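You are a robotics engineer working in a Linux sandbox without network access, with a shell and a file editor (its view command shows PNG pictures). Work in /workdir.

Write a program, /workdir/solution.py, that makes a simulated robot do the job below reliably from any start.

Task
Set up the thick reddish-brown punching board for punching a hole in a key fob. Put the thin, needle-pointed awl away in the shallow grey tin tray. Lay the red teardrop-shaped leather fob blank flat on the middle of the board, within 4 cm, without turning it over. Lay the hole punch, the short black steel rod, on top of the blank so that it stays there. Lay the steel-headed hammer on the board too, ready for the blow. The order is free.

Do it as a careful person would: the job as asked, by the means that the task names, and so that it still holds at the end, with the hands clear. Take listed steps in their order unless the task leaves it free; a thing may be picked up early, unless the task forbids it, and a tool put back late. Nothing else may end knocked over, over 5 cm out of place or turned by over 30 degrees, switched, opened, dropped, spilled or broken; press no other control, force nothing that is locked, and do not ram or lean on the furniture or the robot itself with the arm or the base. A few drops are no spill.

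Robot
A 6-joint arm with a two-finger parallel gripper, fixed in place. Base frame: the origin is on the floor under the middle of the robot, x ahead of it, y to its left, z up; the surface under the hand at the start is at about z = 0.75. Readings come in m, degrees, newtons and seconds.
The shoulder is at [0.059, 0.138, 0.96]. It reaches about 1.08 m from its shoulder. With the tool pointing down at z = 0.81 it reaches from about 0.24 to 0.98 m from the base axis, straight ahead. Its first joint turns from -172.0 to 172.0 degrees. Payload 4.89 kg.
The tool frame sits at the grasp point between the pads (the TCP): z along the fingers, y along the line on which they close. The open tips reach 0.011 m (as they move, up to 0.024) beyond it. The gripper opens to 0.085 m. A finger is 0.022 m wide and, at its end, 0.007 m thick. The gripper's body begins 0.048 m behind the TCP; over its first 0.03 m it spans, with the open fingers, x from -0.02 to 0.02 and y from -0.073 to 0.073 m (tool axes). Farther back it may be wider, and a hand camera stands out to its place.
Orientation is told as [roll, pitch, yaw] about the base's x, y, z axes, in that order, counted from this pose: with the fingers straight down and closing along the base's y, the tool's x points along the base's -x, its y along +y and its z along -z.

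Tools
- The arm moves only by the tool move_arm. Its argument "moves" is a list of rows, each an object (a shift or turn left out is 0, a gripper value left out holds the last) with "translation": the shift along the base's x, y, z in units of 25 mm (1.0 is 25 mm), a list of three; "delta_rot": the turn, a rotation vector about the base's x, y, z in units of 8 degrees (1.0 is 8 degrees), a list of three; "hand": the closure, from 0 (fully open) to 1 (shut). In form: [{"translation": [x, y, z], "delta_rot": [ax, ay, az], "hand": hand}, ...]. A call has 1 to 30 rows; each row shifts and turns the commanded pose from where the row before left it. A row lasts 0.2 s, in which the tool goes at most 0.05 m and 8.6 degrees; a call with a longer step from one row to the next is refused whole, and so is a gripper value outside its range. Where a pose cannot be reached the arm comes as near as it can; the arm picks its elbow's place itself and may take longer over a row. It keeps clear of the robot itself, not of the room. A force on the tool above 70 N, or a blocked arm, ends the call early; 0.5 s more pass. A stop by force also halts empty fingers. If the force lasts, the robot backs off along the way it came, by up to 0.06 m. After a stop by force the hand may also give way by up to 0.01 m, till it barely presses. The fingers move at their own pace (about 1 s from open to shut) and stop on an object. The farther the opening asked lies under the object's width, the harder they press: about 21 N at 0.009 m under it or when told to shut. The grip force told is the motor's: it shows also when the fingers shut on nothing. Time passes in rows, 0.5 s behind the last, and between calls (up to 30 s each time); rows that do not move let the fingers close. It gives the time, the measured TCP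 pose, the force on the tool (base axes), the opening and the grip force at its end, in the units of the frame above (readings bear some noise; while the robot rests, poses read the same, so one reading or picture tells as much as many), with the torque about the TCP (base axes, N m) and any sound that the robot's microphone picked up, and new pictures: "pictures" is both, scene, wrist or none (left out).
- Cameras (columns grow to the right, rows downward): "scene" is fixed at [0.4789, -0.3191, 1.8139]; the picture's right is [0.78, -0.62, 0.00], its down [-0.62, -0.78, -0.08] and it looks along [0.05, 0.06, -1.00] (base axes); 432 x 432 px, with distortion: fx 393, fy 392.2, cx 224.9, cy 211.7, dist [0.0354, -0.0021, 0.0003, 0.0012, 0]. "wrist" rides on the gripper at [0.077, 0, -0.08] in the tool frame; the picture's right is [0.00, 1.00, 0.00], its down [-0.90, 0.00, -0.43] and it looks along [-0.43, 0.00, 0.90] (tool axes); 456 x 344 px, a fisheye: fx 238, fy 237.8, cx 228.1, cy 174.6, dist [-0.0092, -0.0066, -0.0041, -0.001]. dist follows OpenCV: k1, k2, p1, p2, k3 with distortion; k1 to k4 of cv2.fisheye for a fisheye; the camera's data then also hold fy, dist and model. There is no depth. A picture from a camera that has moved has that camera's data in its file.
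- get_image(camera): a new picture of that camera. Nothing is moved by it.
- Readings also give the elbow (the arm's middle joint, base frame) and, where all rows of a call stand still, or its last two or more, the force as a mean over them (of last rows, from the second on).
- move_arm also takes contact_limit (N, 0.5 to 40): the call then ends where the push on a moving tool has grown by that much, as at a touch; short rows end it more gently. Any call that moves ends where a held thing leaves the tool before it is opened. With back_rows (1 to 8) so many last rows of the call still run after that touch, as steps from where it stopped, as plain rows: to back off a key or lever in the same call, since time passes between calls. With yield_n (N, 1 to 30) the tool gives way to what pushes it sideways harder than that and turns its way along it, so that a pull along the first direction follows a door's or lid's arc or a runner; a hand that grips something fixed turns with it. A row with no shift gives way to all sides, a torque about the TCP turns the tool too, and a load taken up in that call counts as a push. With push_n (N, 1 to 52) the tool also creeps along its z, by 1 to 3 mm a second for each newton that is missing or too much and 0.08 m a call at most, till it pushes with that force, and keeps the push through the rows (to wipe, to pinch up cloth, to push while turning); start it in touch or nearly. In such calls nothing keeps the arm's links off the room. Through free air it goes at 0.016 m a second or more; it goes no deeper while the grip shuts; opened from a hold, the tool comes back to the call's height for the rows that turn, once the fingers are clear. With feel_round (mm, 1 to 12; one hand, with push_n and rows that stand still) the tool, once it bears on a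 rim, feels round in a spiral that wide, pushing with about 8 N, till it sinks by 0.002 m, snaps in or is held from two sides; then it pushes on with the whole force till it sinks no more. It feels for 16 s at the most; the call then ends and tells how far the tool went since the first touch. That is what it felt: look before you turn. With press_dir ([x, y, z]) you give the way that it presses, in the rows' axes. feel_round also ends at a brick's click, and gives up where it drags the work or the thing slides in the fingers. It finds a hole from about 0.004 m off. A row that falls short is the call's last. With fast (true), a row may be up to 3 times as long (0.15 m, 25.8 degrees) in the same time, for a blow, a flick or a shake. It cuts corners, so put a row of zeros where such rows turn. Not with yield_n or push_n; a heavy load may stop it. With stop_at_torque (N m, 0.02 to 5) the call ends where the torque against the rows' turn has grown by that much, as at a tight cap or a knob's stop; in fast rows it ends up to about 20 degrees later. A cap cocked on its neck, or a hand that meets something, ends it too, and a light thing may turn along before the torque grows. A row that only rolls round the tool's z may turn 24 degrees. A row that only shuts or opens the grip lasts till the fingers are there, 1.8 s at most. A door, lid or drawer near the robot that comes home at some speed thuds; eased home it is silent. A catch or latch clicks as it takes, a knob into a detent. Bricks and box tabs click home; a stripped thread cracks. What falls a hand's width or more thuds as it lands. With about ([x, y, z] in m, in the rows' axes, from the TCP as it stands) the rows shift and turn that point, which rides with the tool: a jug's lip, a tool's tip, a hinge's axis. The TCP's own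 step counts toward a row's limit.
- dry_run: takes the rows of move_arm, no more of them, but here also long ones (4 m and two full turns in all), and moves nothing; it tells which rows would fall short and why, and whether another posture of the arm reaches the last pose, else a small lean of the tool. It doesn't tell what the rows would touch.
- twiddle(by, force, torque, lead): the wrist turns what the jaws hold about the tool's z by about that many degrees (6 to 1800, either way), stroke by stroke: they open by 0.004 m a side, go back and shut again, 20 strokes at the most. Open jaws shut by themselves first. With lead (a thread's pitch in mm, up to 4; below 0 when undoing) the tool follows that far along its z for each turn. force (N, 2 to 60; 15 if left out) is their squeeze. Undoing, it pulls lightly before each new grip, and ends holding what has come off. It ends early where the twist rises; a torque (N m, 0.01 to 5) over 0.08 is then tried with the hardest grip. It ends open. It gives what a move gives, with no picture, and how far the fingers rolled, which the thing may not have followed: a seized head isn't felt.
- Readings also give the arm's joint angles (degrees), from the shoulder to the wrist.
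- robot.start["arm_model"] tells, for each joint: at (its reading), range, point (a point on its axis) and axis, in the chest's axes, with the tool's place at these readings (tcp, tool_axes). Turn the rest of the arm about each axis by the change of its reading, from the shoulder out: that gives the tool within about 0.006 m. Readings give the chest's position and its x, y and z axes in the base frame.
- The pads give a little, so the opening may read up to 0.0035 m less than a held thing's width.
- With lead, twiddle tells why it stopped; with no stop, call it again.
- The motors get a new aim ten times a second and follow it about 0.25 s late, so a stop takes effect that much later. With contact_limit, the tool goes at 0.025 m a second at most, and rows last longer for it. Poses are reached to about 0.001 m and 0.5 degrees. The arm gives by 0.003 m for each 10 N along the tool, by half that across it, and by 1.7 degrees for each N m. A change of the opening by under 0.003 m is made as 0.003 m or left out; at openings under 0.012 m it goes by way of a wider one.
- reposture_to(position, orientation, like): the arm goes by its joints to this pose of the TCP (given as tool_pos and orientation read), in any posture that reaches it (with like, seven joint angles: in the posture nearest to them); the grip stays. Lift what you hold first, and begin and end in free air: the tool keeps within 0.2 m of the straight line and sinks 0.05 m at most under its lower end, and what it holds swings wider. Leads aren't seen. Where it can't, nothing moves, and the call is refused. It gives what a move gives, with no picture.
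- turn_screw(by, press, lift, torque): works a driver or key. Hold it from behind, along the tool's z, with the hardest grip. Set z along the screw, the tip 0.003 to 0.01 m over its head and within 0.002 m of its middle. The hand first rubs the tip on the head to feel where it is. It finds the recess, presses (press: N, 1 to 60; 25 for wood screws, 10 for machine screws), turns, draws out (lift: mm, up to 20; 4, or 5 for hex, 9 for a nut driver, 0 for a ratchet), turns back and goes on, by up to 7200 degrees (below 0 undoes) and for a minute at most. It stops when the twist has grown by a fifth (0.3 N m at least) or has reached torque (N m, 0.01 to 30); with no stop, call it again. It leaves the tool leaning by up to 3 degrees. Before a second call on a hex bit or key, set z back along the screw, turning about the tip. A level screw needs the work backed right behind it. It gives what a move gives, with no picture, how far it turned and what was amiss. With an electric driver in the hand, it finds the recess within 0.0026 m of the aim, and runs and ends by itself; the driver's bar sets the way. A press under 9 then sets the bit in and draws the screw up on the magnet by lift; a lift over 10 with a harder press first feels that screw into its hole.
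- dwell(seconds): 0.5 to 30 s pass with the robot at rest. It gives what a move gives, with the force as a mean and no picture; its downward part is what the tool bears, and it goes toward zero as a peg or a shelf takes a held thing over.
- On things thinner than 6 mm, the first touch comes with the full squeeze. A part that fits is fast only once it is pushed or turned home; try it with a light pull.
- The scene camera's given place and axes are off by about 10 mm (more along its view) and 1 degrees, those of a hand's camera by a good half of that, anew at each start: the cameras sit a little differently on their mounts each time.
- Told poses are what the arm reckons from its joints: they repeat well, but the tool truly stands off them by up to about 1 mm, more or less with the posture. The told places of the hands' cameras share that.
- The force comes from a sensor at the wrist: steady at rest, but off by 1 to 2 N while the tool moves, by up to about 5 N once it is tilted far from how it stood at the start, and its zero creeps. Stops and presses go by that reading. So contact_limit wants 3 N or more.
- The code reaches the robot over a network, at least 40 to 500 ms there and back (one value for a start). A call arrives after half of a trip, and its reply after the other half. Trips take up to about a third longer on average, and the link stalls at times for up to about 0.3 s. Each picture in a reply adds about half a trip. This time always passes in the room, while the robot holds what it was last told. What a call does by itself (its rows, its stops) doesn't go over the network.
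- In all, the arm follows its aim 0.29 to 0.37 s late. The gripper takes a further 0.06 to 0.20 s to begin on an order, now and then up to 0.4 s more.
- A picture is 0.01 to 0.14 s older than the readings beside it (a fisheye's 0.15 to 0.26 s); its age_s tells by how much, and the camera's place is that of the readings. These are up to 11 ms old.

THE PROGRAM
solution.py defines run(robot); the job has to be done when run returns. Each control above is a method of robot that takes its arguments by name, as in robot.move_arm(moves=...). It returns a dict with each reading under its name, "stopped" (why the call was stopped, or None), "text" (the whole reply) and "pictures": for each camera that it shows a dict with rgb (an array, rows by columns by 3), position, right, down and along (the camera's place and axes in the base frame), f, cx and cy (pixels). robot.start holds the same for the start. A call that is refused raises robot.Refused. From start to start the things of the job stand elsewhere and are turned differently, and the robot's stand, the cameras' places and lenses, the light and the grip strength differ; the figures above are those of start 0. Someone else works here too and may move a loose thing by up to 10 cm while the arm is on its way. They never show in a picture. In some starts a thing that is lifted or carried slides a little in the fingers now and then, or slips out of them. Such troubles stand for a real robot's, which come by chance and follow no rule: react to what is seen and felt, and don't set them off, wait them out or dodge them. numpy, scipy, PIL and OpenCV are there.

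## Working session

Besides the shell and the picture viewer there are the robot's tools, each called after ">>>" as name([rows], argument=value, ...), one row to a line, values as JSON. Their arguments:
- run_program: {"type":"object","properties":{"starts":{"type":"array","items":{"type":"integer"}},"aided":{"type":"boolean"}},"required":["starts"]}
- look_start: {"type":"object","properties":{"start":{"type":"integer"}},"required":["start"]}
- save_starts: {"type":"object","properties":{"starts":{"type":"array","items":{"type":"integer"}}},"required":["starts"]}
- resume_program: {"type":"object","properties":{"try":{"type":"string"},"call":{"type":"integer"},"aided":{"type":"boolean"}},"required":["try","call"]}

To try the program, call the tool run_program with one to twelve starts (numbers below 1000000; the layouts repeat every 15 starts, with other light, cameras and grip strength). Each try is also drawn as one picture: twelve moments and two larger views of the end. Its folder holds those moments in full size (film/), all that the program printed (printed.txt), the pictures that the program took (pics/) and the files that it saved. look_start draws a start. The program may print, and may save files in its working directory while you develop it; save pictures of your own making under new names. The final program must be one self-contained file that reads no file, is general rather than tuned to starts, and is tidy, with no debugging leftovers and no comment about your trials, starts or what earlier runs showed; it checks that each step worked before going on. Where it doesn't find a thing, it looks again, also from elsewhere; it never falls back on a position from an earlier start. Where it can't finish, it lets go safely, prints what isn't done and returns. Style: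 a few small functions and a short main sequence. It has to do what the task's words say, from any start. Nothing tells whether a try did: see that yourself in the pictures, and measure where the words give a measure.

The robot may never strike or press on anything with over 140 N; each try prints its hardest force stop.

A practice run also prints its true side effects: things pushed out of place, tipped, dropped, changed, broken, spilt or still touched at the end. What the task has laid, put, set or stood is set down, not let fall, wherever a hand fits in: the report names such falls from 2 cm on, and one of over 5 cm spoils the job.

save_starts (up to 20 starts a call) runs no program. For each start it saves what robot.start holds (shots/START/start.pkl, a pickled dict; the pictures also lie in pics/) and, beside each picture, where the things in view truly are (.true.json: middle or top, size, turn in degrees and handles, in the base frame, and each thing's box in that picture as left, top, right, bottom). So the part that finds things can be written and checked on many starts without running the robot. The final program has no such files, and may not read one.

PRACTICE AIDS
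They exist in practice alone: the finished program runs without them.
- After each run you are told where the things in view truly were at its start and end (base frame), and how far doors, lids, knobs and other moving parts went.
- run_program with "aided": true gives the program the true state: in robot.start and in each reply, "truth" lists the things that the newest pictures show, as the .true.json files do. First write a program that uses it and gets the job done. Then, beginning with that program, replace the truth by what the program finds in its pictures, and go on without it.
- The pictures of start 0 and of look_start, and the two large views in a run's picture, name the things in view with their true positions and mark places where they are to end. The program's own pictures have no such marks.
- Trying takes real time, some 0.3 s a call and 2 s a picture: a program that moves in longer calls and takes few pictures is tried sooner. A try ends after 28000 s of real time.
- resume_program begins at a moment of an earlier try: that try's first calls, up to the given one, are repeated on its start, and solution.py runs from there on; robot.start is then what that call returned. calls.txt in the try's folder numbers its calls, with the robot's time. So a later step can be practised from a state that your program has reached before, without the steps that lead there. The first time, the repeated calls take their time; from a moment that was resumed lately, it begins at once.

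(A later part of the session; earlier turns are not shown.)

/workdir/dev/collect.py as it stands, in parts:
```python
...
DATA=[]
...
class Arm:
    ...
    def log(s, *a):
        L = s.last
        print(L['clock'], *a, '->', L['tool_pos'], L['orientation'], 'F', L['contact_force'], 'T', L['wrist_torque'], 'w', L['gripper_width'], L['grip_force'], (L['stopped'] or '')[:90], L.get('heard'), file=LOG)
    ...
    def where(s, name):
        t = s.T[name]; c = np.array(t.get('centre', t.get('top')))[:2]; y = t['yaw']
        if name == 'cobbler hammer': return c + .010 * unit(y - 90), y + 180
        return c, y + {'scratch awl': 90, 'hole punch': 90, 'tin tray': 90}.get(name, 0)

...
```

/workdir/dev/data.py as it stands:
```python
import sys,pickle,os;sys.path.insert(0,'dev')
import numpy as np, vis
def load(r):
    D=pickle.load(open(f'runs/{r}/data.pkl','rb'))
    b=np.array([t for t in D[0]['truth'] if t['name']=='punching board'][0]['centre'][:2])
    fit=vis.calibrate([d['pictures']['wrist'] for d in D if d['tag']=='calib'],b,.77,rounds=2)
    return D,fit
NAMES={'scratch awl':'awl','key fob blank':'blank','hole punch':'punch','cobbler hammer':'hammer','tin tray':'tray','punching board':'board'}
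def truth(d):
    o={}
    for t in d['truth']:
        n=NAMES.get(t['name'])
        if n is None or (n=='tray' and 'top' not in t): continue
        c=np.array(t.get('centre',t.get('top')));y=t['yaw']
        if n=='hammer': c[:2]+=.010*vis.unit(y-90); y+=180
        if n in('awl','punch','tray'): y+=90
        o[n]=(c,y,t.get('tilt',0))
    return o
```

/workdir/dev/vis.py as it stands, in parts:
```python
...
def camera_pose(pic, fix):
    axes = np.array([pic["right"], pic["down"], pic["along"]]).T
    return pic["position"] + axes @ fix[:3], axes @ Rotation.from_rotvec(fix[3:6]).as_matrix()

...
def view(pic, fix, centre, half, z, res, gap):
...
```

View /workdir/dev/v.png

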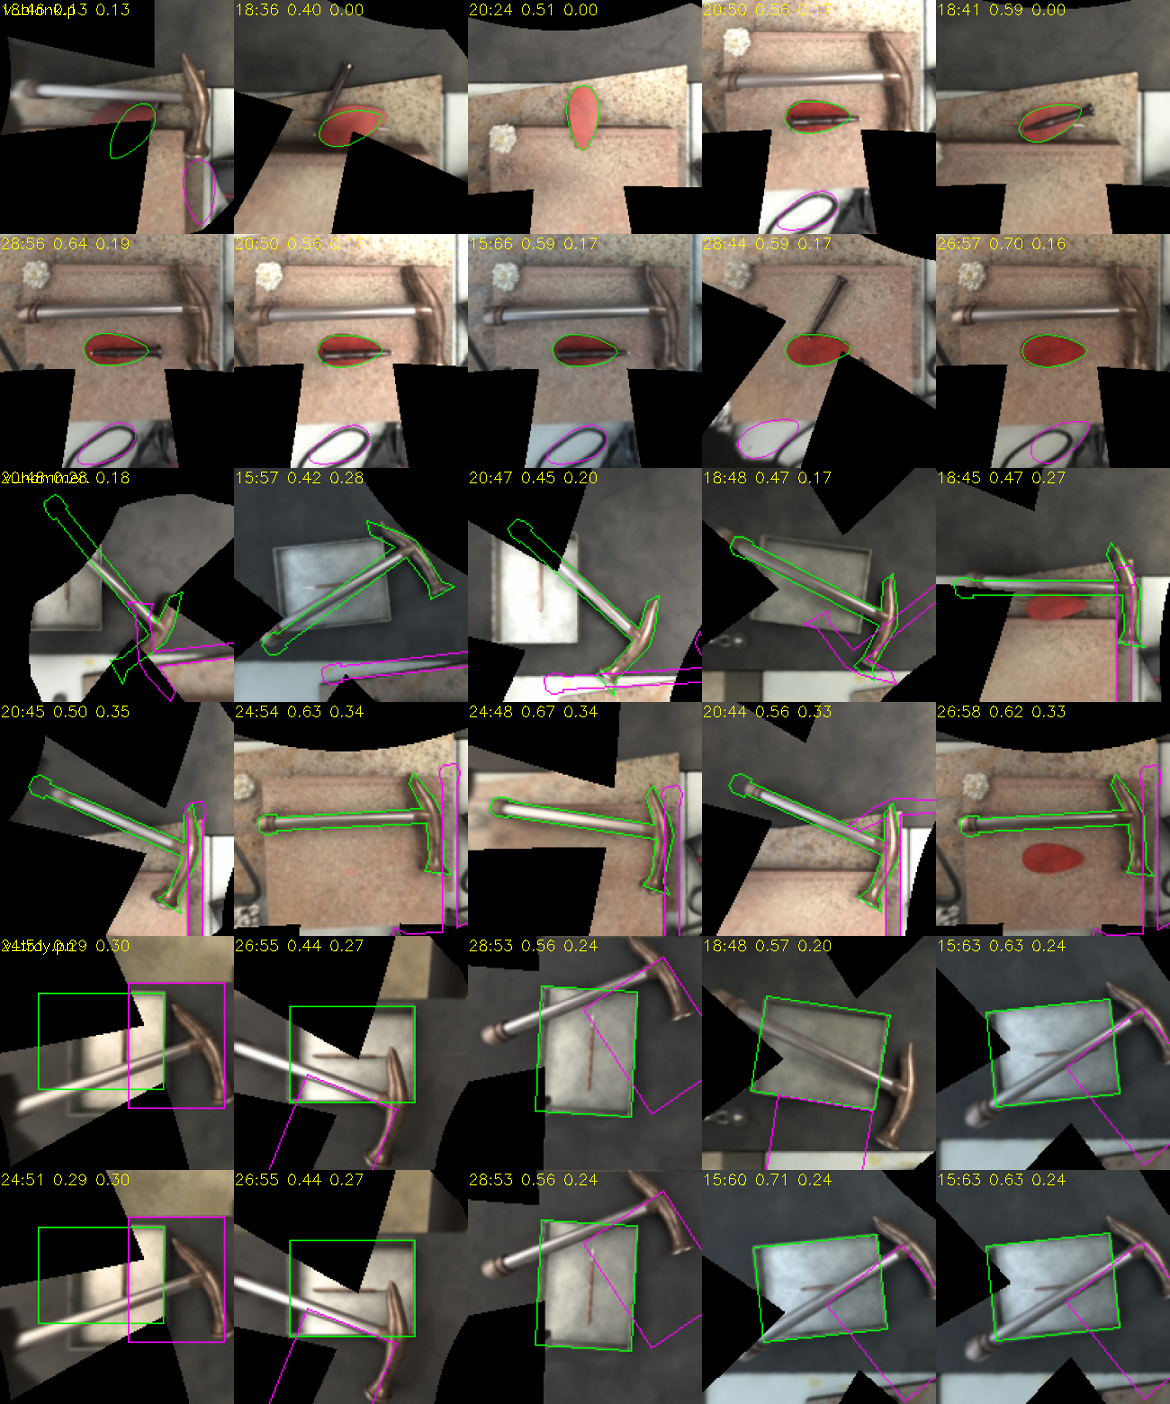

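```bash
cd /workdir && cat > dev/t11.py <<'EOF'
from data import *; from vis import *
import glob,time
np.set_printoptions(linewidth=200,suppress=True)
def hit(pic,fix,rays,z):
    o,A=camera_pose(pic,fix); d=rays@A.T
    return (o+d*(z-o[2])/d[:,2:])[:,:2]
def cal(pics,centre,z=.775,mode='lk'):
    fix=np.zeros(6)
    grid=np.mgrid[60:201:14,60:201:14].reshape(2,-1).T.astype('f4')
    for rnd in range(2):
        V=[]
        for p in pics:
            g=np.log(view(p,fix,centre,.13,z,.001,.085)[0].mean(2)+12)
            V.append(np.clip(128+600*(cv2.GaussianBlur(g,(0,0),1)-cv2.GaussianBlur(g,(0,0),6)),0,255).astype('u1'))
        def rays(p,px):
            o,A=camera_pose(p,fix); return (np.c_[centre+(px[:,::-1]-130)*.001,np.full(len(px),z)]-o)@A
        pairs=[]
        for p,v in zip(pics[1:],V[1:]):
            if mode=='lk':
                q,ok,err=cv2.calcOpticalFlowPyrLK(V[0],v,grid,None,winSize=(33,33),maxLevel=3)
            else:
                q=np.array([np.add(cv2.minMaxLoc(cv2.matchTemplate(v[i-46:i+47,j-46:j+47],V[0][i-16:i+17,j-16:j+17],cv2.TM_CCOEFF_NORMED))[3],(j-30,i-30)) for j,i in grid.astype(int)])
            pairs.append((p,rays(pics[0],grid),rays(p,q)))
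        f=lambda x:np.concatenate([(hit(pics[0],x,a,z)-hit(p,x,b,z)).ravel() for p,a,b in pairs])
        for sc in (.003,.0007): fix=least_squares(f,fix,bounds=(-.04,.04),loss='cauchy',f_scale=sc).x
    return fix,np.median(abs(f(fix)))
for f in sorted(glob.glob('dev/c_*.pkl')):
    C=pickle.load(open(f,'rb')); fit=C['fit']
    pics=[r['pic'] for r in C['recs'] if r['tag']=='calib']
    print(f,np.round(fit[:3]*1000,1),np.round(np.degrees(fit[3:6]),2))
    for mode in ('lk','ncc'):
        t=time.time();fx,res=cal(pics[:3],C['board']+[.008,-.01],mode=mode);t=time.time()-t
        E=[]
        for r in C['recs']:
            if r['tag'].startswith(('hover','look')):
                P=np.array([[*r['tool'][:2],.755]]);o,A=camera_pose(r['pic'],fit)
                E.append(np.linalg.norm(hit(r['pic'],fx,(P-o)@A,.755)-P[:,:2]))
        print('    ',mode,np.round(fx[:3]*1000,1),np.round(np.degrees(fx[3:6]),2),'res',round(res*1000,2),'diff mm',round(max(E)*1000,2),'t',round(t,1))
EOF
python dev/t11.py; python - <<'EOF'
import pickle
s=pickle.load(open('/workdir/shots/0/start.pkl','rb'))
for j in s['arm_model']['joints'] if 'joints' in s['arm_model'] else s['arm_model']: print(j)
print(s.keys())
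EOF
```

```text
dev/c_005_start15.pkl [-2.5  7.4  8.5] [ 0.05 -0.35 -0.1 ]
     lk [-2.3  6.3 10.5] [-0.15 -0.37 -0.3 ] res 0.08 diff mm 0.61 t 0.2
     ncc [-2.9  6.4 12. ] [-0.08 -0.29  0.04] res 0.02 diff mm 0.74 t 0.1
dev/c_005_start24.pkl [-7.9  2.4 -2. ] [-0.32  0.36 -0.23]
     lk [-6.9  1.5  0.4] [-0.49  0.25 -0.77] res 0.08 diff mm 0.79 t 0.1
     ncc [-7.4  3.1  0.3] [-0.18  0.36 -0.78] res 0.04 diff mm 0.47 t 0.1
dev/c_005_start26.pkl [-0.   2.  -0.5] [-0.04 -0.05  0.84]
     lk [0.5 1.1 1.8] [-0.19 -0.14  0.76] res 0.08 diff mm 0.62 t 0.1
     ncc [-0.9  0.2  2.7] [-0.32  0.21  0.61] res 0.01 diff mm 1.09 t 0.1
dev/c_006_start18.pkl [-2.5  4.7  2. ] [0.38 0.09 0.17]
     lk [-3.1  3.5  4. ] [0.16 0.21 0.28] res 0.09 diff mm 0.7 t 0.1
     ncc [-3.2  3.9  1.5] [0.16 0.25 0.1 ] res 0.02 diff mm 0.24 t 0.1
dev/c_006_start20.pkl [-7.2 -1.2 -1.5] [-0.09  0.8  -0.46]
     lk [-7.3 -1.4 -0.8] [-0.13  0.86 -0.56] res 0.07 diff mm 0.16 t 0.1
     ncc [-5.3 -1.5  0.7] [-0.09  0.39 -0.44] res 0.02 diff mm 0.75 t 0.1
dev/c_006_start28.pkl [0.2 8.  2.4] [ 0.12  0.47 -0.  ]
     lk [0.1 7.3 4.4] [ 0.01  0.55 -0.34] res 0.09 diff mm 0.4 t 0.1
     ncc [0.2 7.8 2.4] [ 0.03  0.55 -0.46] res 0.02 diff mm 0.29 t 0.1
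at
range
point
axis
slides
tcp
tool_axes
dict_keys(['stopped', 'text', 'clock', 'tool_pos', 'orientation', 'contact_force', 'wrist_torque', 'gripper_width', 'grip_force', 'joint angles', 'elbow', 'chest position', 'chest axes', 'pictures', 'arm_model'])
```

```bash
cd /workdir && python - <<'EOF'
import pickle
s=pickle.load(open('/workdir/shots/0/start.pkl','rb'))
print(s['arm_model']['range'])
EOF
grep -h -o "the [a-z ]*left the tool[^{]*" runs/00*/log.txt runs/004*/printed.txt | head -3; grep -h -B1 -A2 "left the tool" runs/006*/log.txt runs/005*/log.txt | cut -c1-260 | head -24
cat > solution.py <<'EOF'
"""Sets up the punching board: awl into the tray; blank, punch and hammer onto the board.

Things are found by matching their outlines in top views made from the camera pictures.
Each one is taken and set down by touch, then looked at, and laid again if it is not in place.
"""
from collections import namedtuple
from itertools import product

import cv2
import numpy as np
from scipy.optimize import least_squares
from scipy.spatial.transform import Rotation

BENCH = 0.75
BOARD_TOP = BENCH + 0.026
BOARD_HALF = np.array([0.133, 0.113])
FULLY_OPEN = 0.085
TRIES = 10

# Where a thing lies: its middle (x, y), its heading in degrees and the height of what it lies on.
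Place = namedtuple("Place", "at heading floor")

# outline: clockwise, in mm; height: of that outline above the floor; pixel: scale of its top view;
# sure: least score of a sighting; tint: its colour against the board's; edges: share of plain
# edges in the score; grip: where along it to take it; width: there; slack: leeway along and
# across at its goal; period: the turn after which it lies as well as before.
Thing = namedtuple("Thing", "name outline height pixel sure tint edges grip width slack period",
                   defaults=((0, 0, 0), 1, 0, 0, None, 180))


def mirrored(half):
    return tuple(half + [(a, -b) for a, b in half[::-1] if b])


BOARD = Thing("board", ((-132, 102), (123, 112), (133, -113), (-133, -112)), 0, 0.003, 0.35)
TRAY = Thing("tray", mirrored([(-86, 66), (86, 66)]), 0.014, 0.002, 0.45)
AWL = Thing("awl", mirrored([(-46, 2.6), (46, 2.6)]), 0.003, 0.001, 0.27,
            tint=(-0.4, 0.085, 0.045), edges=0, width=0.006, slack=(0.02, 0.02))
BLANK = Thing("blank", mirrored([(-45, 0), (-44, 5.5), (-40, 12), (-32, 18), (-22, 21.5), (-12, 22.3),
                                 (0, 21.5), (15, 18.4), (30, 12.7), (41, 6), (45, 0)]), 0.0035, 0.0015, 0.35,
              tint=(-0.43, 0.6, -0.06), edges=0.25, grip=-0.012, width=0.044, slack=(0.02, 0.014))
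PUNCH = Thing("punch", mirrored([(-48, 8.5), (-43, 8.5), (-43, 6), (15, 5.5), (47, 2.8)]), 0.006, 0.00125, 0.3,
              tint=(-0.82, -0.01, -0.11), edges=0.25, grip=-0.005, width=0.012, slack=(0.018, 0.011), period=360)
HAMMER = Thing("hammer", ((-129, 8), (-120, 13.5), (-104, 13), (-104, 9.5), (97, 10), (80, 45), (87, 62),
                          (115, 22), (125, 0), (122, -66), (132, -82), (96, -76), (104, -58), (102, -10),
                          (-104, -9.5), (-104, -13), (-120, -13.5), (-129, -8)), 0.015, 0.002, 0.4,
               grip=0.06, width=0.018, slack=(0.016, 0.018), period=360)


def unit(angle):
    return np.array([np.cos(np.radians(angle)), np.sin(np.radians(angle))])


def wrap(angle, period=360):
    return (angle + period / 2) % period - period / 2


def axes(heading):
    """Rows: the directions along a heading and to its left."""
    return np.array([unit(heading), unit(heading + 90)])


def offset(points, place):
    """How far points lie from a place, along it and to its left."""
    return (points - place.at) @ axes(place.heading).T


# ---------------------------------------------------------------- seeing

def camera_pose(picture, error):
    frame = np.array([picture["right"], picture["down"], picture["along"]]).T
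    return picture["position"] + frame @ error[:3], frame @ Rotation.from_rotvec(error[3:]).as_matrix()


def top_view(picture, error, centre, half, z, pixel):
    """The level z from straight above: log brightness and two log colour ratios, which of its
    pixels the picture shows, and where they lie."""
    steps = np.arange(-round(half / pixel), round(half / pixel) + 1) * pixel
    grid = np.dstack(np.meshgrid(steps, steps, indexing="ij")) + centre
    origin, frame = camera_pose(picture, error)
    x, y, depth = np.moveaxis((np.insert(grid, 2, z, axis=2) - origin) @ frame, 2, 0)
    k, r = picture["dist"], np.hypot(x, y) + 1e-9
    fisheye = picture["model"] == "fisheye"
    angle = np.arctan2(r, depth) if fisheye else r / depth
    scale = angle / r * np.polyval([k[3], k[2], k[1], k[0], 1] if fisheye else [k[4], k[1], k[0], 1], angle ** 2)
    u, v = picture["f"] * x * scale, picture["fy"] * y * scale
    column, row = np.float32(u + picture["cx"]), np.float32(v + picture["cy"])
    rgb = np.float32(picture["rgb"])
    shown = (column > 2) & (row > 2) & (column < rgb.shape[1] - 3) & (row < rgb.shape[0] - 3)
    if fisheye:
        shown &= (np.hypot(u, v) < 232) & ((v < 38) | (abs(u) < 54))  # the lens's rim and the open fingers
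    rgb = cv2.GaussianBlur(rgb, (0, 0), 0.45 * pixel * picture["f"] / (origin[2] - z))
    red, green, blue = np.moveaxis(np.log(cv2.remap(rgb, column, row, cv2.INTER_CUBIC).clip(0) + 12), 2, 0)
    return np.dstack([(red + green + blue) / 3, red - green, green - blue]), shown, grid


def mount_error(pictures, centre):
    """The shift and turn of the wrist camera that make its views of the board's speckles agree."""
    def rays(picture, points):
        origin, frame = camera_pose(picture, np.zeros(6))
        return (np.insert(points, 2, BOARD_TOP, axis=1) - origin) @ frame

    def landing(picture, beams, error):
        origin, frame = camera_pose(picture, error)
        beams = beams @ frame.T
        return (origin + beams * (BOARD_TOP - origin[2]) / beams[:, 2:])[:, :2]

    def misfit(error):
        return np.ravel([landing(pictures[0], first, error) - landing(p, beams, error) for p, beams in others])

    views = [top_view(p, np.zeros(6), centre, 0.13, BOARD_TOP, 0.001)[0][..., 0] for p in pictures]
    views = [cv2.GaussianBlur(v, (0, 0), 1) - cv2.GaussianBlur(v, (0, 0), 6) for v in views]
    spots = np.array(list(product(range(60, 201, 14), repeat=2)))
    first, others = rays(pictures[0], centre + (spots - 130) / 1000), []
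    for picture, view in zip(pictures[1:], views[1:]):
        moved = [cv2.minMaxLoc(cv2.matchTemplate(view[i - 50:i + 51, j - 50:j + 51],
                                                 views[0][i - 16:i + 17, j - 16:j + 17],
                                                 cv2.TM_CCOEFF_NORMED))[3][::-1] for i, j in spots]
        others.append((picture, rays(picture, centre + (spots + moved - 34 - 130) / 1000)))
    error = np.zeros(6)
    for scale in (0.003, 0.0007):
        error = least_squares(misfit, error, bounds=(-0.04, 0.04), loss="cauchy", f_scale=scale).x
    return error


def border_maps(thing, view, shown, board_colour):
    """For every 15 degrees: how much each pixel looks like a border of the thing that faces that way."""
    def beside(image, step):
        return cv2.warpAffine(image, np.float32([[1, 0, -step[1]], [0, 1, -step[0]]]), image.shape)

    view = cv2.GaussianBlur(view, (0, 0), 0.8)
    gx, gy = np.gradient(view * np.float32([1, 2.5, 1.25]), axis=(0, 1))
    edge = ((gx + 1j * gy) ** 2).sum(2) / ((gx ** 2 + gy ** 2).sum(2) + 0.025 ** 2)
    unlike = np.linalg.norm((view - board_colour - thing.tint) * [0.05, 1, 1], axis=2)
    unlike = np.float32(unlike.clip(0, max(0.2, thing.tint[1])))
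    shown = cv2.erode(np.uint8(shown), np.ones((7, 7))) > 0
    for angle in range(0, 360, 15):
        inside, outside = beside(unlike, -2.2 * unit(angle)), beside(unlike, 2.8 * unit(angle))
        likeness = (thing.edges * (edge * np.exp(-2j * np.radians(angle))).real
                    + (1 - thing.edges) * (outside - inside) / (outside + inside + 0.02))
        yield np.float32(np.where(shown, likeness, thing.sure / 2))


def outline_scores(thing, maps):
    """For each pixel, the best score of the thing's outline about it (of its worse side) and that heading."""
    corners = np.array(thing.outline) / 1000 / thing.pixel
    points, facing = [], []
    for corner, side in zip(corners, np.roll(corners, -1, 0) - corners):
        count = max(1, round(np.hypot(*side) / 2.5))
        points += [corner + side * (i + 0.5) / count for i in range(count)]
        facing += [np.degrees(np.arctan2(side[1], side[0])) + 90] * count
    points, rim = np.array(points), int(np.hypot(*corners.T).max()) + 1
    left = np.int_(points[:, 1] > 0)
    size = len(maps[0]) - 2 * rim
    best, headings = np.full((2, size, size), -1, np.float32)
    for heading in range(0, 360, 3):
        sums = np.zeros((2, size, size), np.float32)
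        for (i, j), angle, side in zip(np.int_(np.rint(points @ axes(heading))) + rim, facing, left):
            sums[side] += maps[round((angle + heading) / 15) % 24][i:i + size, j:j + size]
        score = np.minimum(*sums / np.float32(np.bincount(left))[:, None, None])
        headings[score > best] = heading
        best = np.maximum(best, score)
    return np.pad(best, rim), np.pad(headings, rim)


class Eyes:
    """Finds things in pictures. What it knows of the board tells it heights and colours."""

    def __init__(self):
        self.board = None
        self.board_colour = np.zeros(3)
        self.error = np.zeros(6)

    def on_board(self, points, margin=0):
        return (abs(offset(points, self.board)) < BOARD_HALF + margin).all(-1)

    def sight(self, thing, picture, centre, reach):
        """The score and place of the best sighting of a thing within reach of a point."""
        best = (0, None)
        half = reach + np.hypot(*np.transpose(thing.outline)).max() / 1000
        for floor in (BOARD_TOP,) if thing is BOARD else (BENCH, BOARD_TOP):
            view, shown, grid = top_view(picture, self.error, centre, half, floor + thing.height, thing.pixel)
            possible = np.linalg.norm(grid - centre, axis=2) < reach
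            if thing is not BOARD:
                possible &= self.on_board(grid, 0.01) if floor == BOARD_TOP else ~self.on_board(grid, -0.01)
            if possible.any():
                scores, headings = outline_scores(thing, list(border_maps(thing, view, shown, self.board_colour)))
                top = np.unravel_index((scores * possible).argmax(), scores.shape)
                if scores[top] > best[0]:
                    best = (scores[top], Place(grid[top], float(headings[top]), floor))
        return best
EOF
cp solution.py dev/sol.py
cat > dev/ev2.py <<'EOF'
import sys,pickle,glob,time;sys.path.insert(0,'dev')
import numpy as np, cv2
import sol as S
from data import truth
from multiprocessing import Pool
cv2.setNumThreads(1)
def scene(s):
    st=pickle.load(open(f'shots/{s}/start.pkl','rb'));p=st['pictures']['scene']
    import json
    T=json.load(open(glob.glob(f'shots/{s}/**/*scene.true.json',recursive=True)[0]))
    T=T['things'] if isinstance(T,dict) else T
    b=np.array([t for t in T if t['name']=='punching board'][0]['centre'][:2])
    e=S.Eyes();t=time.time()
    out=[]
    for th in (S.BOARD,S.BOARD._replace(pixel=.004)):
        S.BOARD=th
        view,shown,grid=S.top_view(p,e.error,np.array([.6,-.2]),.8,.776,th.pixel)
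        sc,h=S.outline_scores(th,list(S.border_maps(th,view,shown,e.board_colour)))
        near=np.linalg.norm(grid-b,axis=2)<.06
        i=np.unravel_index((sc*near).argmax(),sc.shape)
        out.append((round(float(sc[i]),2),round(float((sc*~near).max()),2),np.round(grid[i]-b,3).tolist(),int(h[i])))
    S.BOARD=S.BOARD._replace(pixel=.003)
    return s,out,round(time.time()-t,1)
with Pool(2) as P:
    for r in P.map(scene,range(15)): print(r)
EOF
python dev/ev2.py
```

```text
[[-170.0, 170.0], [-95.0, 112.0], [0.0, 0.0], [2.0, 164.0], [-66.0, 273.0], [-170.0, 170.0], [-175.0, 175.0]]
the held thing left the tool; the commanded pose is now the measured on None
the held thing left the tool; the commanded pose is now the measured one None
the held thing left the tool; the commanded pose is now the measured one None
119.5 go [ 0.4921 -0.2164  0.7727] -105 -> [0.4917, -0.2164, 0.7731] [-0.2, 0.1, -105.1] F [0.2, -0.3, -0.1] T [0.03, 0.04, 0.0] w 0.0564 0.1  None
121.5 grip 0 -> [0.4925, -0.217, 0.7771] [0.2, -0.1, -105.1] F [0.5, -0.4, 1.0] T [0.03, 0.06, 0.01] w 0.0 32.0 stopped in row 1: the held thing left the tool; the commanded pose is now the measured one None
123.0 grip 0.056 -> [0.4926, -0.2166, 0.7765] [0.2, -0.1, -105.1] F [0.4, -0.4, -0.1] T [0.04, 0.06, 0.0] w 0.0564 0.0  None
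124.4 go [ 0.4926 -0.2166  0.87  ] -105 -> [0.493, -0.217, 0.8707] [0.1, 0.1, -105.1] F [0.3, -0.3, -0.3] T [0.03, 0.04, -0.01] w 0.0851 0.0  None
--
88.1 go [ 0.764  -0.0907  0.82  ] 30 -> [0.7638, -0.0908, 0.8203] [0.2, -0.4, 29.8] F [0.0, 0.1, -0.3] T [-0.02, 0.03, 0.0] w 0.006 23.7  None
90.6 go [ 0.507 -0.351  0.82 ] -4 -> [0.6149, -0.2411, 0.8204] [0.1, 0.0, 10.1] F [0.1, 0.1, 0.2] T [-0.03, 0.03, 0.0] w 0.0 20.4 stopped in row 9: the held thing left the tool; the commanded pose is now the measured one None
92.3 go [ 0.6149 -0.2411  0.93  ] 10 -> [0.6147, -0.2409, 0.93] [0.1, 0.1, 10.1] F [0.4, 0.0, -0.3] T [0.0, 0.06, 0.0] w 0.0 20.4  None
94.0 go [ 0.6147 -0.2409  0.93  ] 10 -> [0.6148, -0.2409, 0.93] [0.1, 0.1, 10.1] F [0.2, 0.6, 0.0] T [-0.09, 0.03, 0.0] w 0.0852 0.1  None
--
183.4 go [ 0.7656 -0.2163  0.82  ] -78 -> [0.7657, -0.2167, 0.8199] [-0.1, -0.1, -78.2] F [0.6, 0.0, 0.0] T [0.0, 0.09, 0.0] w 0.0436 25.7  None
185.7 go [ 0.879 -0.151  0.82 ] -90 -> [0.8787, -0.1508, 0.82] [0.5, -0.1, -90.1] F [0.5, -0.1, 0.3] T [0.0, 0.07, 0.02] w 0.0276 0.9 stopped in row 8: the held thing left the tool; the commanded pose is now the measured one None
187.6 go [ 0.8787 -0.1508  0.93  ] -90 -> [0.8786, -0.1507, 0.9303] [0.0, -0.2, -90.1] F [0.9, 0.2, 0.4] T [-0.03, 0.12, 0.01] w 0.0 21.1  None
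189.2 go [ 0.8786 -0.1507  0.9303] -90 -> [0.8786, -0.151, 0.9303] [-0.1, 0.2, -90.1] F [0.1, 0.9, 0.3] T [-0.13, 0.01, -0.01] w 0.0848 0.2  None
--
229.6 go [ 0.4986 -0.1017  0.82  ] 0 -> [0.4986, -0.1015, 0.8198] [0.3, 0.1, 0.0] F [0.6, -0.1, -0.4] T [0.0, 0.09, -0.01] w 0.0108 25.5  None
231.4 go [ 0.7068 -0.1017  0.82  ] -15 -> [0.6052, -0.1022, 0.8201] [-0.3, 0.1, -7.6] F [0.3, 0.1, 0.0] T [-0.03, 0.05, -0.01] w 0.0 21.6 stopped in row 5: the held thing left the tool; the commanded pose is now the measured one thud
233.1 go [ 0.6052 -0.1022  0.93  ] -8 -> [0.6051, -0.1021, 0.9299] [-0.3, 0.0, -7.6] F [0.7, -0.2, 0.2] T [0.02, 0.1, -0.01] w 0.0 20.2  None
234.7 go [ 0.6051 -0.1021  0.9299] -8 -> [0.6052, -0.1018, 0.9298] [0.3, 0.1, -7.6] F [0.5, 0.2, -0.6] T [-0.04, 0.06, -0.01] w 0.0852 0.0  None
--
95.1 go [ 0.57  -0.422  0.82 ] 96 -> [0.5703, -0.4212, 0.8199] [0.3, 0.2, 95.8] F [0.4, 0.7, 0.6] T [-0.09, 0.09, 0.0] w 0.0056 25.6  None
99.0 go [ 0.57  -0.422  0.765] 96 -> [0.5704, -0.4211, 0.7803] [0.1, -0.3, 95.8] F [-0.6, 0.9, 2.0] T [-0.1, -0.08, 0.02] w 0.0 22.4 stopped in row 16: the held thing left the tool; the commanded pose is now the measured on None
100.4 grip 0.017 -> [0.5703, -0.421, 0.7803] [0.1, -0.3, 95.8] F [-0.3, 0.1, 0.2] T [-0.04, -0.03, 0.01] w 0.0168 0.1  None
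101.9 go [ 0.57  -0.422  0.9  ] 96 -> [0.5704, -0.4219, 0.9001] [0.0, -0.2, 95.8] F [-0.9, -0.1, 0.1] T [0.0, -0.11, -0.02] w 0.0168 0.0  None
(0, [(0.85, 0.51, [-0.007, 0.004], 270), (0.83, 0.56, [-0.006, 0.001], 267)], 1.4)
(1, [(0.7, 0.69, [0.02, 0.008], 270), (0.72, 0.72, [0.022, 0.007], 267)], 1.4)
(2, [(0.79, 0.59, [0.006, 0.001], 270), (0.82, 0.6, [0.008, 0.001], 267)], 1.5)
(3, [(0.77, 0.63, [-0.016, -0.02], 270), (0.77, 0.62, [-0.018, -0.019], 267)], 1.4)
(4, [(0.71, 0.64, [0.011, -0.013], 267), (0.74, 0.63, [0.01, -0.013], 267)], 1.5)
(5, [(0.8, 0.5, [-0.016, -0.001], 270), (0.79, 0.56, [-0.014, -0.001], 270)], 1.5)
(6, [(0.89, 0.49, [0.014, -0.003], 270), (0.86, 0.6, [0.014, -0.005], 270)], 1.4)
(7, [(0.66, 0.51, [0.017, 0.009], 270), (0.73, 0.56, [0.018, 0.007], 267)], 1.4)
(8, [(0.75, 0.62, [0.003, 0.013], 270), (0.74, 0.62, [-0.0, 0.013], 270)], 1.3)
(9, [(0.73, 0.54, [-0.007, 0.016], 270), (0.75, 0.55, [-0.006, 0.013], 267)], 1.4)
(10, [(0.68, 0.52, [-0.013, 0.001], 270), (0.7, 0.55, [-0.014, 0.001], 270)], 1.4)
(11, [(0.79, 0.51, [-0.019, -0.001], 270), (0.8, 0.53, [-0.018, -0.001], 270)], 1.4)
(12, [(0.72, 0.52, [-0.016, 0.011], 270), (0.69, 0.56, [-0.018, 0.007], 267)], 1.3)
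(13, [(0.77, 0.56, [-0.013, -0.019], 270), (0.81, 0.57, [-0.014, -0.017], 270)], 1.3)
(14, [(0.73, 0.68, [0.014, -0.005], 270), (0.71, 0.7, [0.014, -0.007], 267)], 1.3)
```

```bash
cd /workdir && cat > dev/ev2.py <<'EOF'
import sys,pickle,glob,time,json;sys.path.insert(0,'dev')
import numpy as np, cv2
import sol as S
from multiprocessing import Pool
cv2.setNumThreads(1)
def scene(s):
    st=pickle.load(open(f'shots/{s}/start.pkl','rb'));p=st['pictures']['scene']
    T=json.load(open(glob.glob(f'shots/{s}/**/*scene.true.json',recursive=True)[0]))
    T=T['things'] if isinstance(T,dict) else T
    b=np.array([t for t in T if t['name']=='punching board'][0]['centre'][:2])
    e=S.Eyes();t=time.time()
    out=[]
    view,shown,grid=S.top_view(p,e.error,np.array([.6,-.2]),.8,.776,.003)
    near=np.linalg.norm(grid-b,axis=2)<.04
    grey=np.median(view[shown],0); col=np.median(view[near],0)
    for th in (S.BOARD._replace(edges=.5,tint=(.3,.12,.08)),S.BOARD._replace(edges=.25,tint=(.3,.12,.08))):
        sc,h=S.outline_scores(th,list(S.border_maps(th,view,shown,grey)))
        i=np.unravel_index((sc*near).argmax(),sc.shape);j=np.unravel_index((sc*~near).argmax(),sc.shape)
        out.append((round(float(sc[i]),2),round(float(sc[j]),2),np.round(grid[j]-b,2).tolist()))
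    return s,out,np.round(grey,2),np.round(col-grey,2)
with Pool(2) as P:
    for r in P.map(scene,range(15)): print(*r)
EOF
python dev/ev2.py
```

```text
0 [(0.48, 0.35, [-0.02, 0.04]), (0.3, 0.25, [-0.06, -0.11])] [4.82 0.01 0.04] [0.47 0.1  0.07]
1 [(0.45, 0.3, [0.02, 0.04]), (0.32, 0.25, [0.02, 0.04])] [4.82 0.02 0.08] [0.18 0.07 0.06]
2 [(0.47, 0.34, [-0.0, 0.04]), (0.3, 0.26, [-0.05, -0.12])] [ 4.83 -0.03  0.03] [0.22 0.09 0.06]
3 [(0.49, 0.35, [-0.04, -0.02]), (0.35, 0.26, [-0.03, -0.03])] [ 4.79 -0.02 -0.04] [0.21 0.12 0.07]
4 [(0.45, 0.3, [-0.01, -0.16]), (0.34, 0.28, [-0.01, -0.16])] [4.92 0.01 0.01] [0.14 0.09 0.06]
5 [(0.46, 0.33, [-0.02, 0.04]), (0.28, 0.29, [-0.04, -0.13])] [ 4.52 -0.02  0.03] [0.52 0.11 0.07]
6 [(0.5, 0.29, [0.05, -0.0]), (0.34, 0.26, [-0.04, -0.12])] [ 4.78 -0.01 -0.01] [0.37 0.09 0.07]
7 [(0.38, 0.31, [0.01, 0.04]), (0.23, 0.24, [-0.26, 0.44])] [4.81 0.02 0.03] [0.27 0.08 0.03]
8 [(0.41, 0.3, [-0.01, 0.05]), (0.25, 0.23, [-0.02, -0.12])] [4.91 0.11 0.12] [0.35 0.07 0.04]
9 [(0.44, 0.35, [-0.01, 0.05]), (0.3, 0.28, [-0.01, 0.04])] [4.8  0.05 0.06] [0.23 0.09 0.06]
10 [(0.38, 0.33, [-0.02, 0.04]), (0.26, 0.24, [-0.02, 0.03])] [4.8  0.04 0.05] [0.23 0.09 0.04]
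11 [(0.44, 0.33, [-0.03, 0.03]), (0.26, 0.23, [-0.05, -0.14])] [4.69 0.02 0.05] [0.34 0.1  0.04]
12 [(0.45, 0.33, [-0.02, 0.04]), (0.31, 0.28, [-0.07, -0.11])] [4.79 0.01 0.01] [0.3  0.1  0.07]
13 [(0.41, 0.26, [-0.06, -0.28]), (0.25, 0.26, [-0.04, -0.15])] [ 4.59 -0.08 -0.01] [0.46 0.11 0.05]
14 [(0.41, 0.28, [0.05, -0.01]), (0.26, 0.24, [-0.03, -0.13])] [ 4.9  -0.03  0.04] [0.1  0.08 0.05]
```

```bash
cd /workdir && python - <<'EOF'
import json,glob
T=json.load(open(glob.glob('shots/5/**/*scene.true.json',recursive=True)[0]))
T=T['things'] if isinstance(T,dict) else T
for t in T:
    if 'size' in t and t['name'] not in('zip slider','strap end','pouch mouth'): print(t['name'],t.get('centre'),t['size'],t.get('yaw'))
EOF
python - <<'EOF'
s=open('/workdir/dev/sol.py').read()
s=s.replace('''BOARD = Thing("board", ((-132, 102), (123, 112), (133, -113), (-133, -112)), 0, 0.003, 0.35)''','''BOARD = Thing("board", ((-132, 102), (123, 112), (133, -113), (-133, -112)), 0, 0.003, 0.3, edges=0.5)''')
s=s.replace("slack=(0.02, 0.02))","slack=(0.014, 0.012))")
s=s.replace('''def axes(heading):''','''def bearing(at):
    return np.degrees(np.arctan2(at[1], at[0]))


def axes(heading):''')
s=s.replace('''# ---------------------------------------------------------------- seeing''','''def beside(place, along, left, turn=0, rise=0):
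    """The place that lies so far along and to the left of another, turned and raised against it."""
    return Place(place.at + [along, left] @ axes(place.heading), place.heading + turn, place.floor + rise)


def lies_at(thing, place, goal, slack):
    length = np.abs(thing.outline)[:, 0].max() / 1000
    ends = offset(place.at + np.outer([-length, length], unit(place.heading)), goal)
    return abs(ends[:, 0].mean()) < slack[0] and abs(ends[:, 1]).max() < slack[1]


class Unfinished(Exception):
    """A step cannot be done."""


# ---------------------------------------------------------------- seeing''')
s=s.replace("    def beside(image, step):","    def shifted(image, step):").replace("beside(unlike, -2.2 * unit(angle)), beside(unlike, 2.8 * unit(angle))","shifted(unlike, -2.2 * unit(angle)), shifted(unlike, 2.8 * unit(angle))")
s=s.replace('''    def sight(self''','''    def note_colour(self, picture, centre, half):
        view, shown, _ = top_view(picture, self.error, centre, half, BOARD_TOP, 0.003)
        self.board_colour = np.median(view[shown], axis=0)

    def sight(self''')
s+='''

# ---------------------------------------------------------------- moving

def finger_reach(width):
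    """How far the fingertips stand out beyond the TCP at an opening."""
    return np.interp(width, [0.017, 0.034, 0.042, 0.059, 0.085], [0.0239, 0.0228, 0.0217, 0.0186, 0.0104])


def lean_for(point):
    """The least outward lean of the tool, as a rotation vector, with which the arm reaches a point."""
    out = point[:2] - [0.06, 0]
    radius = np.sqrt(max(out @ out - 0.136 ** 2, 0))
    for lean in np.arange(0, 40, 0.5):
        cos, sin = unit(lean)
        if np.hypot(radius - 0.1 * cos - 0.242 * sin, point[2] - 0.96 + 0.242 * cos - 0.1 * sin) < 0.8:
            break
    return lean * np.append(unit(bearing(out) - bearing((radius, 0.136)) - 90), 0)


class Arm:
    """Straight moves with the fingers down. Each move tells whether it ran to its end."""

    def __init__(self, robot):
        self.robot, self.closure = robot, 0.0
        self.note(robot.start)

    def note(self, reading):
        self.reading, self.width = reading, reading["gripper_width"]
        self.at, self.z = np.array(reading["tool_pos"][:2]), reading["tool_pos"][2]
        wound = reading["joint angles"][0] - reading["joint angles"][-1]
        self.yaw = wound + wrap(reading["orientation"][2] - wound)

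    def send(self, rows, **options):
        for first in range(0, len(rows), 30):
            moves = [dict(row, hand=self.closure) for row in rows[first:first + 30]]
            self.note(self.robot.move_arm(moves=moves, **options))
            if self.reading["stopped"]:
                return False
        return True

    def go(self, at, z, yaw=None, step=0.04, **options):
        def turn(share):
            return (Rotation.from_rotvec(lean + share * leaning, degrees=True)
                    * Rotation.from_euler("z", self.yaw + share * turning, degrees=True))

        shift, turning = np.append(at - self.at, z - self.z), 0 if yaw is None else yaw - self.yaw
        lean = Rotation.from_euler("xyz", self.reading["orientation"], degrees=True)
        lean = (lean * Rotation.from_euler("z", -self.yaw, degrees=True)).as_rotvec(degrees=True)
        leaning = lean_for(np.append(at, z)) - lean
        count = int(max(np.linalg.norm(shift) / step, (abs(turning) + np.linalg.norm(leaning)) / 7)) + 1
        return self.send([{"translation": list(shift / count / 0.025),
                           "delta_rot": list((turn((i + 1) / count) * turn(i / count).inv()).as_rotvec(degrees=True) / 8)}
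                          for i in range(count)], **options)

    def touch_down(self, lowest, force=3):
        """Sinks till something is felt, with the fingertips at `lowest` at the most."""
        self.go(self.at, lowest + finger_reach(self.width), step=0.003, contact_limit=force)
        return self.z - finger_reach(self.width)

    def grip(self, width):
        if self.closure != 1 - width / FULLY_OPEN:
            self.closure = 1 - width / FULLY_OPEN
            self.send([{}])

    def holds(self, thing):
        return self.closure == 1 and abs(self.width - thing.width) < 0.004 + 0.1 * thing.width

    def withdraw(self):
        """Lets go, rises clear and opens wide."""
        self.grip(min(self.width + 0.012, FULLY_OPEN))
        self.go(self.at, max(self.z, BOARD_TOP + 0.09), step=0.02)
        self.grip(FULLY_OPEN)

    def picture(self, at, z, yaw, camera="wrist"):
        self.go(at, z, yaw)
        self.send([{}] * 2, pictures=camera)
        return self.reading["pictures"][camera]


def wrist_yaws(thing, place, goal, yaw_now):
    """The tool's yaws for taking a thing and for laying it that keep the wrist farthest from its stops."""
    def strain(yaws):
        wound = np.subtract(yaws, [bearing(place.at) - 12, bearing(goal.at) - 12])
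        return abs(wound).max() + 0.05 * abs(yaws[0] - yaw_now)

    return min(((place.heading + a, goal.heading + b) for a, b in product(range(-720, 541, 180), repeat=2)
                if (a - b) % thing.period == 0), key=strain)


# ---------------------------------------------------------------- the job

class Job:
    def __init__(self, robot):
        self.arm, self.eyes = Arm(robot), Eyes()
        self.overview = []
        self.places = {}
        self.first_places = {}
        self.dropped = set()

    def find_board(self):
        """Finds the board, and on it the wrist camera's colours and mounting error."""
        arm, eyes = self.arm, self.eyes
        for stand in (arm.at, (0.4, -0.4), (0.4, 0.3)):
            scene = arm.picture(stand, max(arm.z, BENCH + 0.25), 0, "scene")
            eyes.note_colour(scene, scene["position"][:2], 0.6)
            eyes.board_colour += (0.3, 0.1, 0.07)
            _, guess = eyes.sight(BOARD, scene, np.array([0.65, 0]), 0.7)
            pictures = [arm.picture(guess.at + (0, yaw / 4000), BOARD_TOP + 0.16, yaw) for yaw in (0, 80, -80)]
            eyes.error = mount_error(pictures, guess.at)
            eyes.note_colour(pictures[0], guess.at, 0.08)
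            score, board = eyes.sight(BOARD, arm.picture(guess.at, BOARD_TOP + 0.24, 0), guess.at, 0.15)
            if score > BOARD.sure:
                crosswise = bearing(board.at) + 90
                eyes.board = board._replace(heading=crosswise + wrap(board.heading - crosswise, 180))
                return
        raise Unfinished("the board is not to be seen")

    def survey(self, ahead):
        stands = [beside(self.eyes.board, 0, left).at for left in (0.02, 0.2)]
        stands += [np.array([ahead, y]) for y in (0.05, -0.2, -0.45, -0.7)]
        self.overview = [(at, self.arm.picture(at, BENCH + 0.27, 0)) for at in stands]

    def guesses(self, thing):
        """Where to look: where it was last, then the likeliest spots in the overview and in new ones."""
        if thing in self.places:
            yield self.places[thing]
        for ahead in (None, 0.5, 0.58):
            if ahead:
                self.survey(ahead)
            sightings = [self.eyes.sight(thing, picture, at, 0.2) for at, picture in self.overview]
            for score, place in sorted(sightings, key=lambda sighting: -sighting[0])[:3]:
                if score > 0.7 * thing.sure:
                    yield place

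    def look(self, thing, at, z, yaw):
        score, place = self.eyes.sight(thing, self.arm.picture(at, z, yaw), at, 0.14)
        if score > thing.sure:
            self.places[thing] = place
            return place
        return None

    def find(self, thing):
        for guess in self.guesses(thing):
            for yaw in (0, -90):
                place = self.look(thing, guess.at, guess.floor + 0.19, yaw)
                if place:
                    return place
        raise Unfinished(f"the {thing.name} is not to be seen")

    def line_up(self, thing, place, goal):
        """Brings the open hand close over a thing. Gives where it lies as seen from there, or None."""
        for _ in range(4):
            yaw, _ = wrist_yaws(thing, place, goal, self.arm.yaw)
            seen = self.look(thing, beside(place, thing.grip, 0).at, place.floor + 0.08, yaw)
            if seen is None or lies_at(thing, seen, place, (0.02, 0.012)):
                return seen
            place = seen
        return None

    def take(self, thing, at, floor, yaw):
        """Feels for the surface with a fingertip on either side of a thing and shuts just above it."""
        arm = self.arm
        arm.grip(thing.width + 0.014)
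        arm.go(at, floor + 0.06, yaw)
        surface = arm.touch_down(BENCH - 0.005)
        arm.go(at, surface + finger_reach(thing.width) + 0.0006)
        arm.grip(0)
        return arm.holds(thing)

    def tug(self, place):
        """Draws a thing that lies awkwardly toward open ground under the shut fingertips."""
        arm, board = self.arm, self.eyes.board
        target = board if self.eyes.on_board(place.at, -0.02) else beside(board, 0, 0.3)
        if TRAY in self.places and (abs(offset(place.at, self.places[TRAY])) < (0.086, 0.066)).all():
            target = self.places[TRAY]
        arm.grip(0)
        arm.go(place.at, place.floor + 0.07)
        arm.touch_down(BENCH - 0.005)
        arm.go(arm.at + 0.04 * unit(bearing(target.at - place.at)), arm.z, step=0.005, push_n=4)

    def route(self, thing, end, yaw):
        """Stops on the way. The board is entered and left clear of its corners, small things lengthwise."""
        board, start = self.eyes.board, self.arm.at
        lane, crossing = 0.095, yaw
        if thing is not HAMMER:
            midway = (self.arm.yaw + yaw) / 2
            lane, crossing = 0, midway + wrap(board.heading + 90 - midway, 180)
        inside, outside = [(beside(board, lane, left).at, crossing) for left in (0.05, 0.22)]
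        far = [offset(at, board)[1] > 0.2 or abs(offset(at, board)[0]) > 0.2 for at in (start, end)]
        gate = [] if far[0] == far[1] else [outside, inside] if far[0] else [inside, outside]
        return [(start, None)] + gate + [(end, yaw)]

    def bring(self, thing, end, yaw, floor):
        """Carries the held thing low and sets it down by touch. Tells whether it stayed in the hand till then."""
        arm = self.arm
        crowded = HAMMER in self.first_places and thing is not HAMMER
        z = BOARD_TOP + (0.045 if crowded else 0.026) + finger_reach(thing.width)
        arrived = all(arm.go(at, z, turn, step=0.025) and arm.holds(thing) for at, turn in self.route(thing, end, yaw))
        if not arm.holds(thing):
            return False
        surface = arm.touch_down(BENCH - 0.005, 8 if thing is HAMMER else 3)
        return arrived and arm.holds(thing) and surface < floor + 0.012

    def move(self, thing, place, goal, misses=0):
        """One try at taking a thing to a goal. Tells whether the fingers got hold of it."""
        arm = self.arm
        place = self.line_up(thing, place, goal)
        if place is None:
            return False
        taking, laying = wrist_yaws(thing, place, goal, arm.yaw)
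        along = thing.grip + (0, 0, 0.015, -0.015)[misses % 4] * (thing is not BLANK)
        held = self.take(thing, beside(place, along, 0).at, place.floor, taking)
        if held:
            self.first_places.setdefault(thing, place)
            self.dropped.add(thing)
            heading = place.heading + laying - taking
            if self.bring(thing, goal.at + along * unit(heading), laying, goal.floor):
                self.dropped.remove(thing)
            self.places[thing] = place._replace(at=arm.at - along * unit(heading))
        arm.withdraw()
        return held

    def goal(self, thing):
        if thing is AWL:
            return beside(self.find(TRAY), 0, 0, turn=35)
        if thing is PUNCH:
            return beside(self.find(BLANK), 0.01, 0, rise=BLANK.height)
        return beside(self.eyes.board, 0, -0.008) if thing is BLANK else beside(self.eyes.board, -0.005, 0.053, turn=2)

    def lay(self, thing):
        """Works at a thing till it is seen in its place, set down by the hand. Tells whether it needed that."""
        misses = 0
        for attempt in range(TRIES):
            goal = self.goal(thing)
            place = self.find(thing)
            if thing not in self.dropped and lies_at(thing, place, goal, thing.slack):
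                return attempt > 0
            if thing is BLANK and PUNCH in self.first_places and self.eyes.on_board(self.find(PUNCH).at):
                self.move(PUNCH, self.places[PUNCH], self.first_places[PUNCH])
            elif misses % 3 == 2:
                self.tug(place)
                self.arm.withdraw()
                misses += 1
            else:
                misses = 0 if self.move(thing, place, goal, misses) else misses + 1
        raise Unfinished(f"the {thing.name} could not be laid in its place")

    def lay_all(self):
        """Goes through the steps till a whole round finds nothing to move. Gives what is left undone."""
        for _ in range(4):
            moved, undone = False, []
            for thing in (AWL, BLANK, PUNCH, HAMMER):
                try:
                    moved |= self.lay(thing)
                except Unfinished as reason:
                    undone.append(f"{thing.name}: {reason}")
            if not moved:
                return undone
        return undone + ["the things did not stay in their places"]

    def stand_back(self):
        if self.arm.closure == 1 and self.arm.width > 0.002:
            self.arm.touch_down(BENCH - 0.005)
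        self.arm.withdraw()
        self.arm.go(self.arm.at, BENCH + 0.25)
        self.arm.go((0.55, -0.1), BENCH + 0.27, 0)


def run(robot):
    job = Job(robot)
    try:
        job.find_board()
        undone = job.lay_all()
    except (Unfinished, robot.Refused) as reason:
        undone = [f"the set-up as a whole: {reason}"]
    job.stand_back()
    print("Not done: " + "; ".join(undone) if undone else "Done: all four things are in their places.")
'''
open('/workdir/dev/sol.py','w').write(s)
EOF
cat > dev/hooks.py <<'EOF'


# ======== development hooks ========
import pickle, time
LOG = open('log.txt', 'w'); DATA = []; TR = {}; STATS = []
NAMES = {'scratch awl': 'awl', 'key fob blank': 'blank', 'hole punch': 'punch', 'cobbler hammer': 'hammer', 'tin tray': 'tray', 'punching board': 'board'}
def log(*a): print(*a, file=LOG, flush=True)
def truth_of(d):
    o = {}
    for t in d.get('truth', []):
        n = NAMES.get(t['name'])
        if n is None or (n == 'tray' and 'top' not in t): continue
        c = np.array(t.get('centre', t.get('top'))); y = t['yaw']
        if n == 'hammer': c[:2] += .010 * unit(y - 90); y += 180
        if n in ('awl', 'punch', 'tray'): y += 90
        o[n] = (c, y, t.get('tilt', 0))
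    return o
_send, _sight, _run = Arm.send, Eyes.sight, run
def send(self, rows, **o):
    r = _send(self, rows, **o); L = self.reading
    log('   ', L['clock'], len(rows), o or '', L['tool_pos'], L['orientation'], 'F', L['contact_force'], 'w', L['gripper_width'], (L['stopped'] or '')[:70], L.get('heard') or '')
    for p in (L.get('pictures') or {}).values(): p['truth'] = truth_of(L); p['clock'] = L['clock']
    return r
def sight(self, thing, picture, centre, reach):
    s, p = _sight(self, thing, picture, centre, reach)
    t = picture.get('truth', {}).get(thing.name); e = ''
    if t and p:
        d = offset(t[0][:2], p) * 1000; e = f'err {d[0]:.0f} {d[1]:.1f} ang {wrap(p.heading - t[1]):.0f} z {t[0][2]}'
    log('SIGHT', picture.get('clock'), thing.name, f'reach {reach} score {s:.2f}', p and (np.round(p.at, 3).tolist(), p.heading, p.floor), e)
    DATA.append(dict(name=thing.name, picture=picture, centre=centre, reach=reach, score=s, place=p and tuple(p), error=self.error, colour=self.board_colour.copy(), board=self.board and tuple(self.board)))
    return s, p
def traced(name):
    f = getattr(Job, name)
    def g(self, *a, **k):
        log('>>', name, getattr(a[0], 'name', '') if a else ''); r = f(self, *a, **k); log('<<', name, r)
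        if name in ('take', 'bring') and not r or name == 'tug': STATS.append(f"{name}:{getattr(a[0], 'name', '')}@{self.arm.reading['clock']:.0f}")
        if name == 'survey': STATS.append('survey')
        return r
    setattr(Job, name, g)
Arm.send, Eyes.sight = send, sight
for n in ('lay', 'take', 'bring', 'tug', 'survey'): traced(n)
def run(robot):
    try: _run(robot)
    finally:
        pickle.dump(DATA, open('data.pkl', 'wb')); print(' '.join(STATS))
EOF
cat dev/sol.py dev/hooks.py > solution.py; python -c "import ast;ast.parse(open('solution.py').read())"; wc -l dev/sol.py
```

```text
scratch awl [0.91, -0.118, 0.778] [0.006, 0.005, 0.119] -83.0
tin tray None [0.12, 0.16] -90.0
key fob blank [0.489, -0.228, 0.752] [0.09, 0.044, 0.004] -105.0
punching board [0.874, -0.139, 0.767] [0.267, 0.227, 0.018] -90.0
hole punch [0.503, -0.102, 0.756] [0.017, 0.015, 0.095] -90.0
cobbler hammer [0.403, -0.547, 0.765] [0.251, 0.137, 0.038] -90.0
tin tray [0.56, -0.43, 0.757] [0.131, 0.171, 0.014] -90.0
wrist strap tab [0.65, -0.593, 0.753] [0.047, 0.027, 0.006] -90.0
492 dev/sol.py
```

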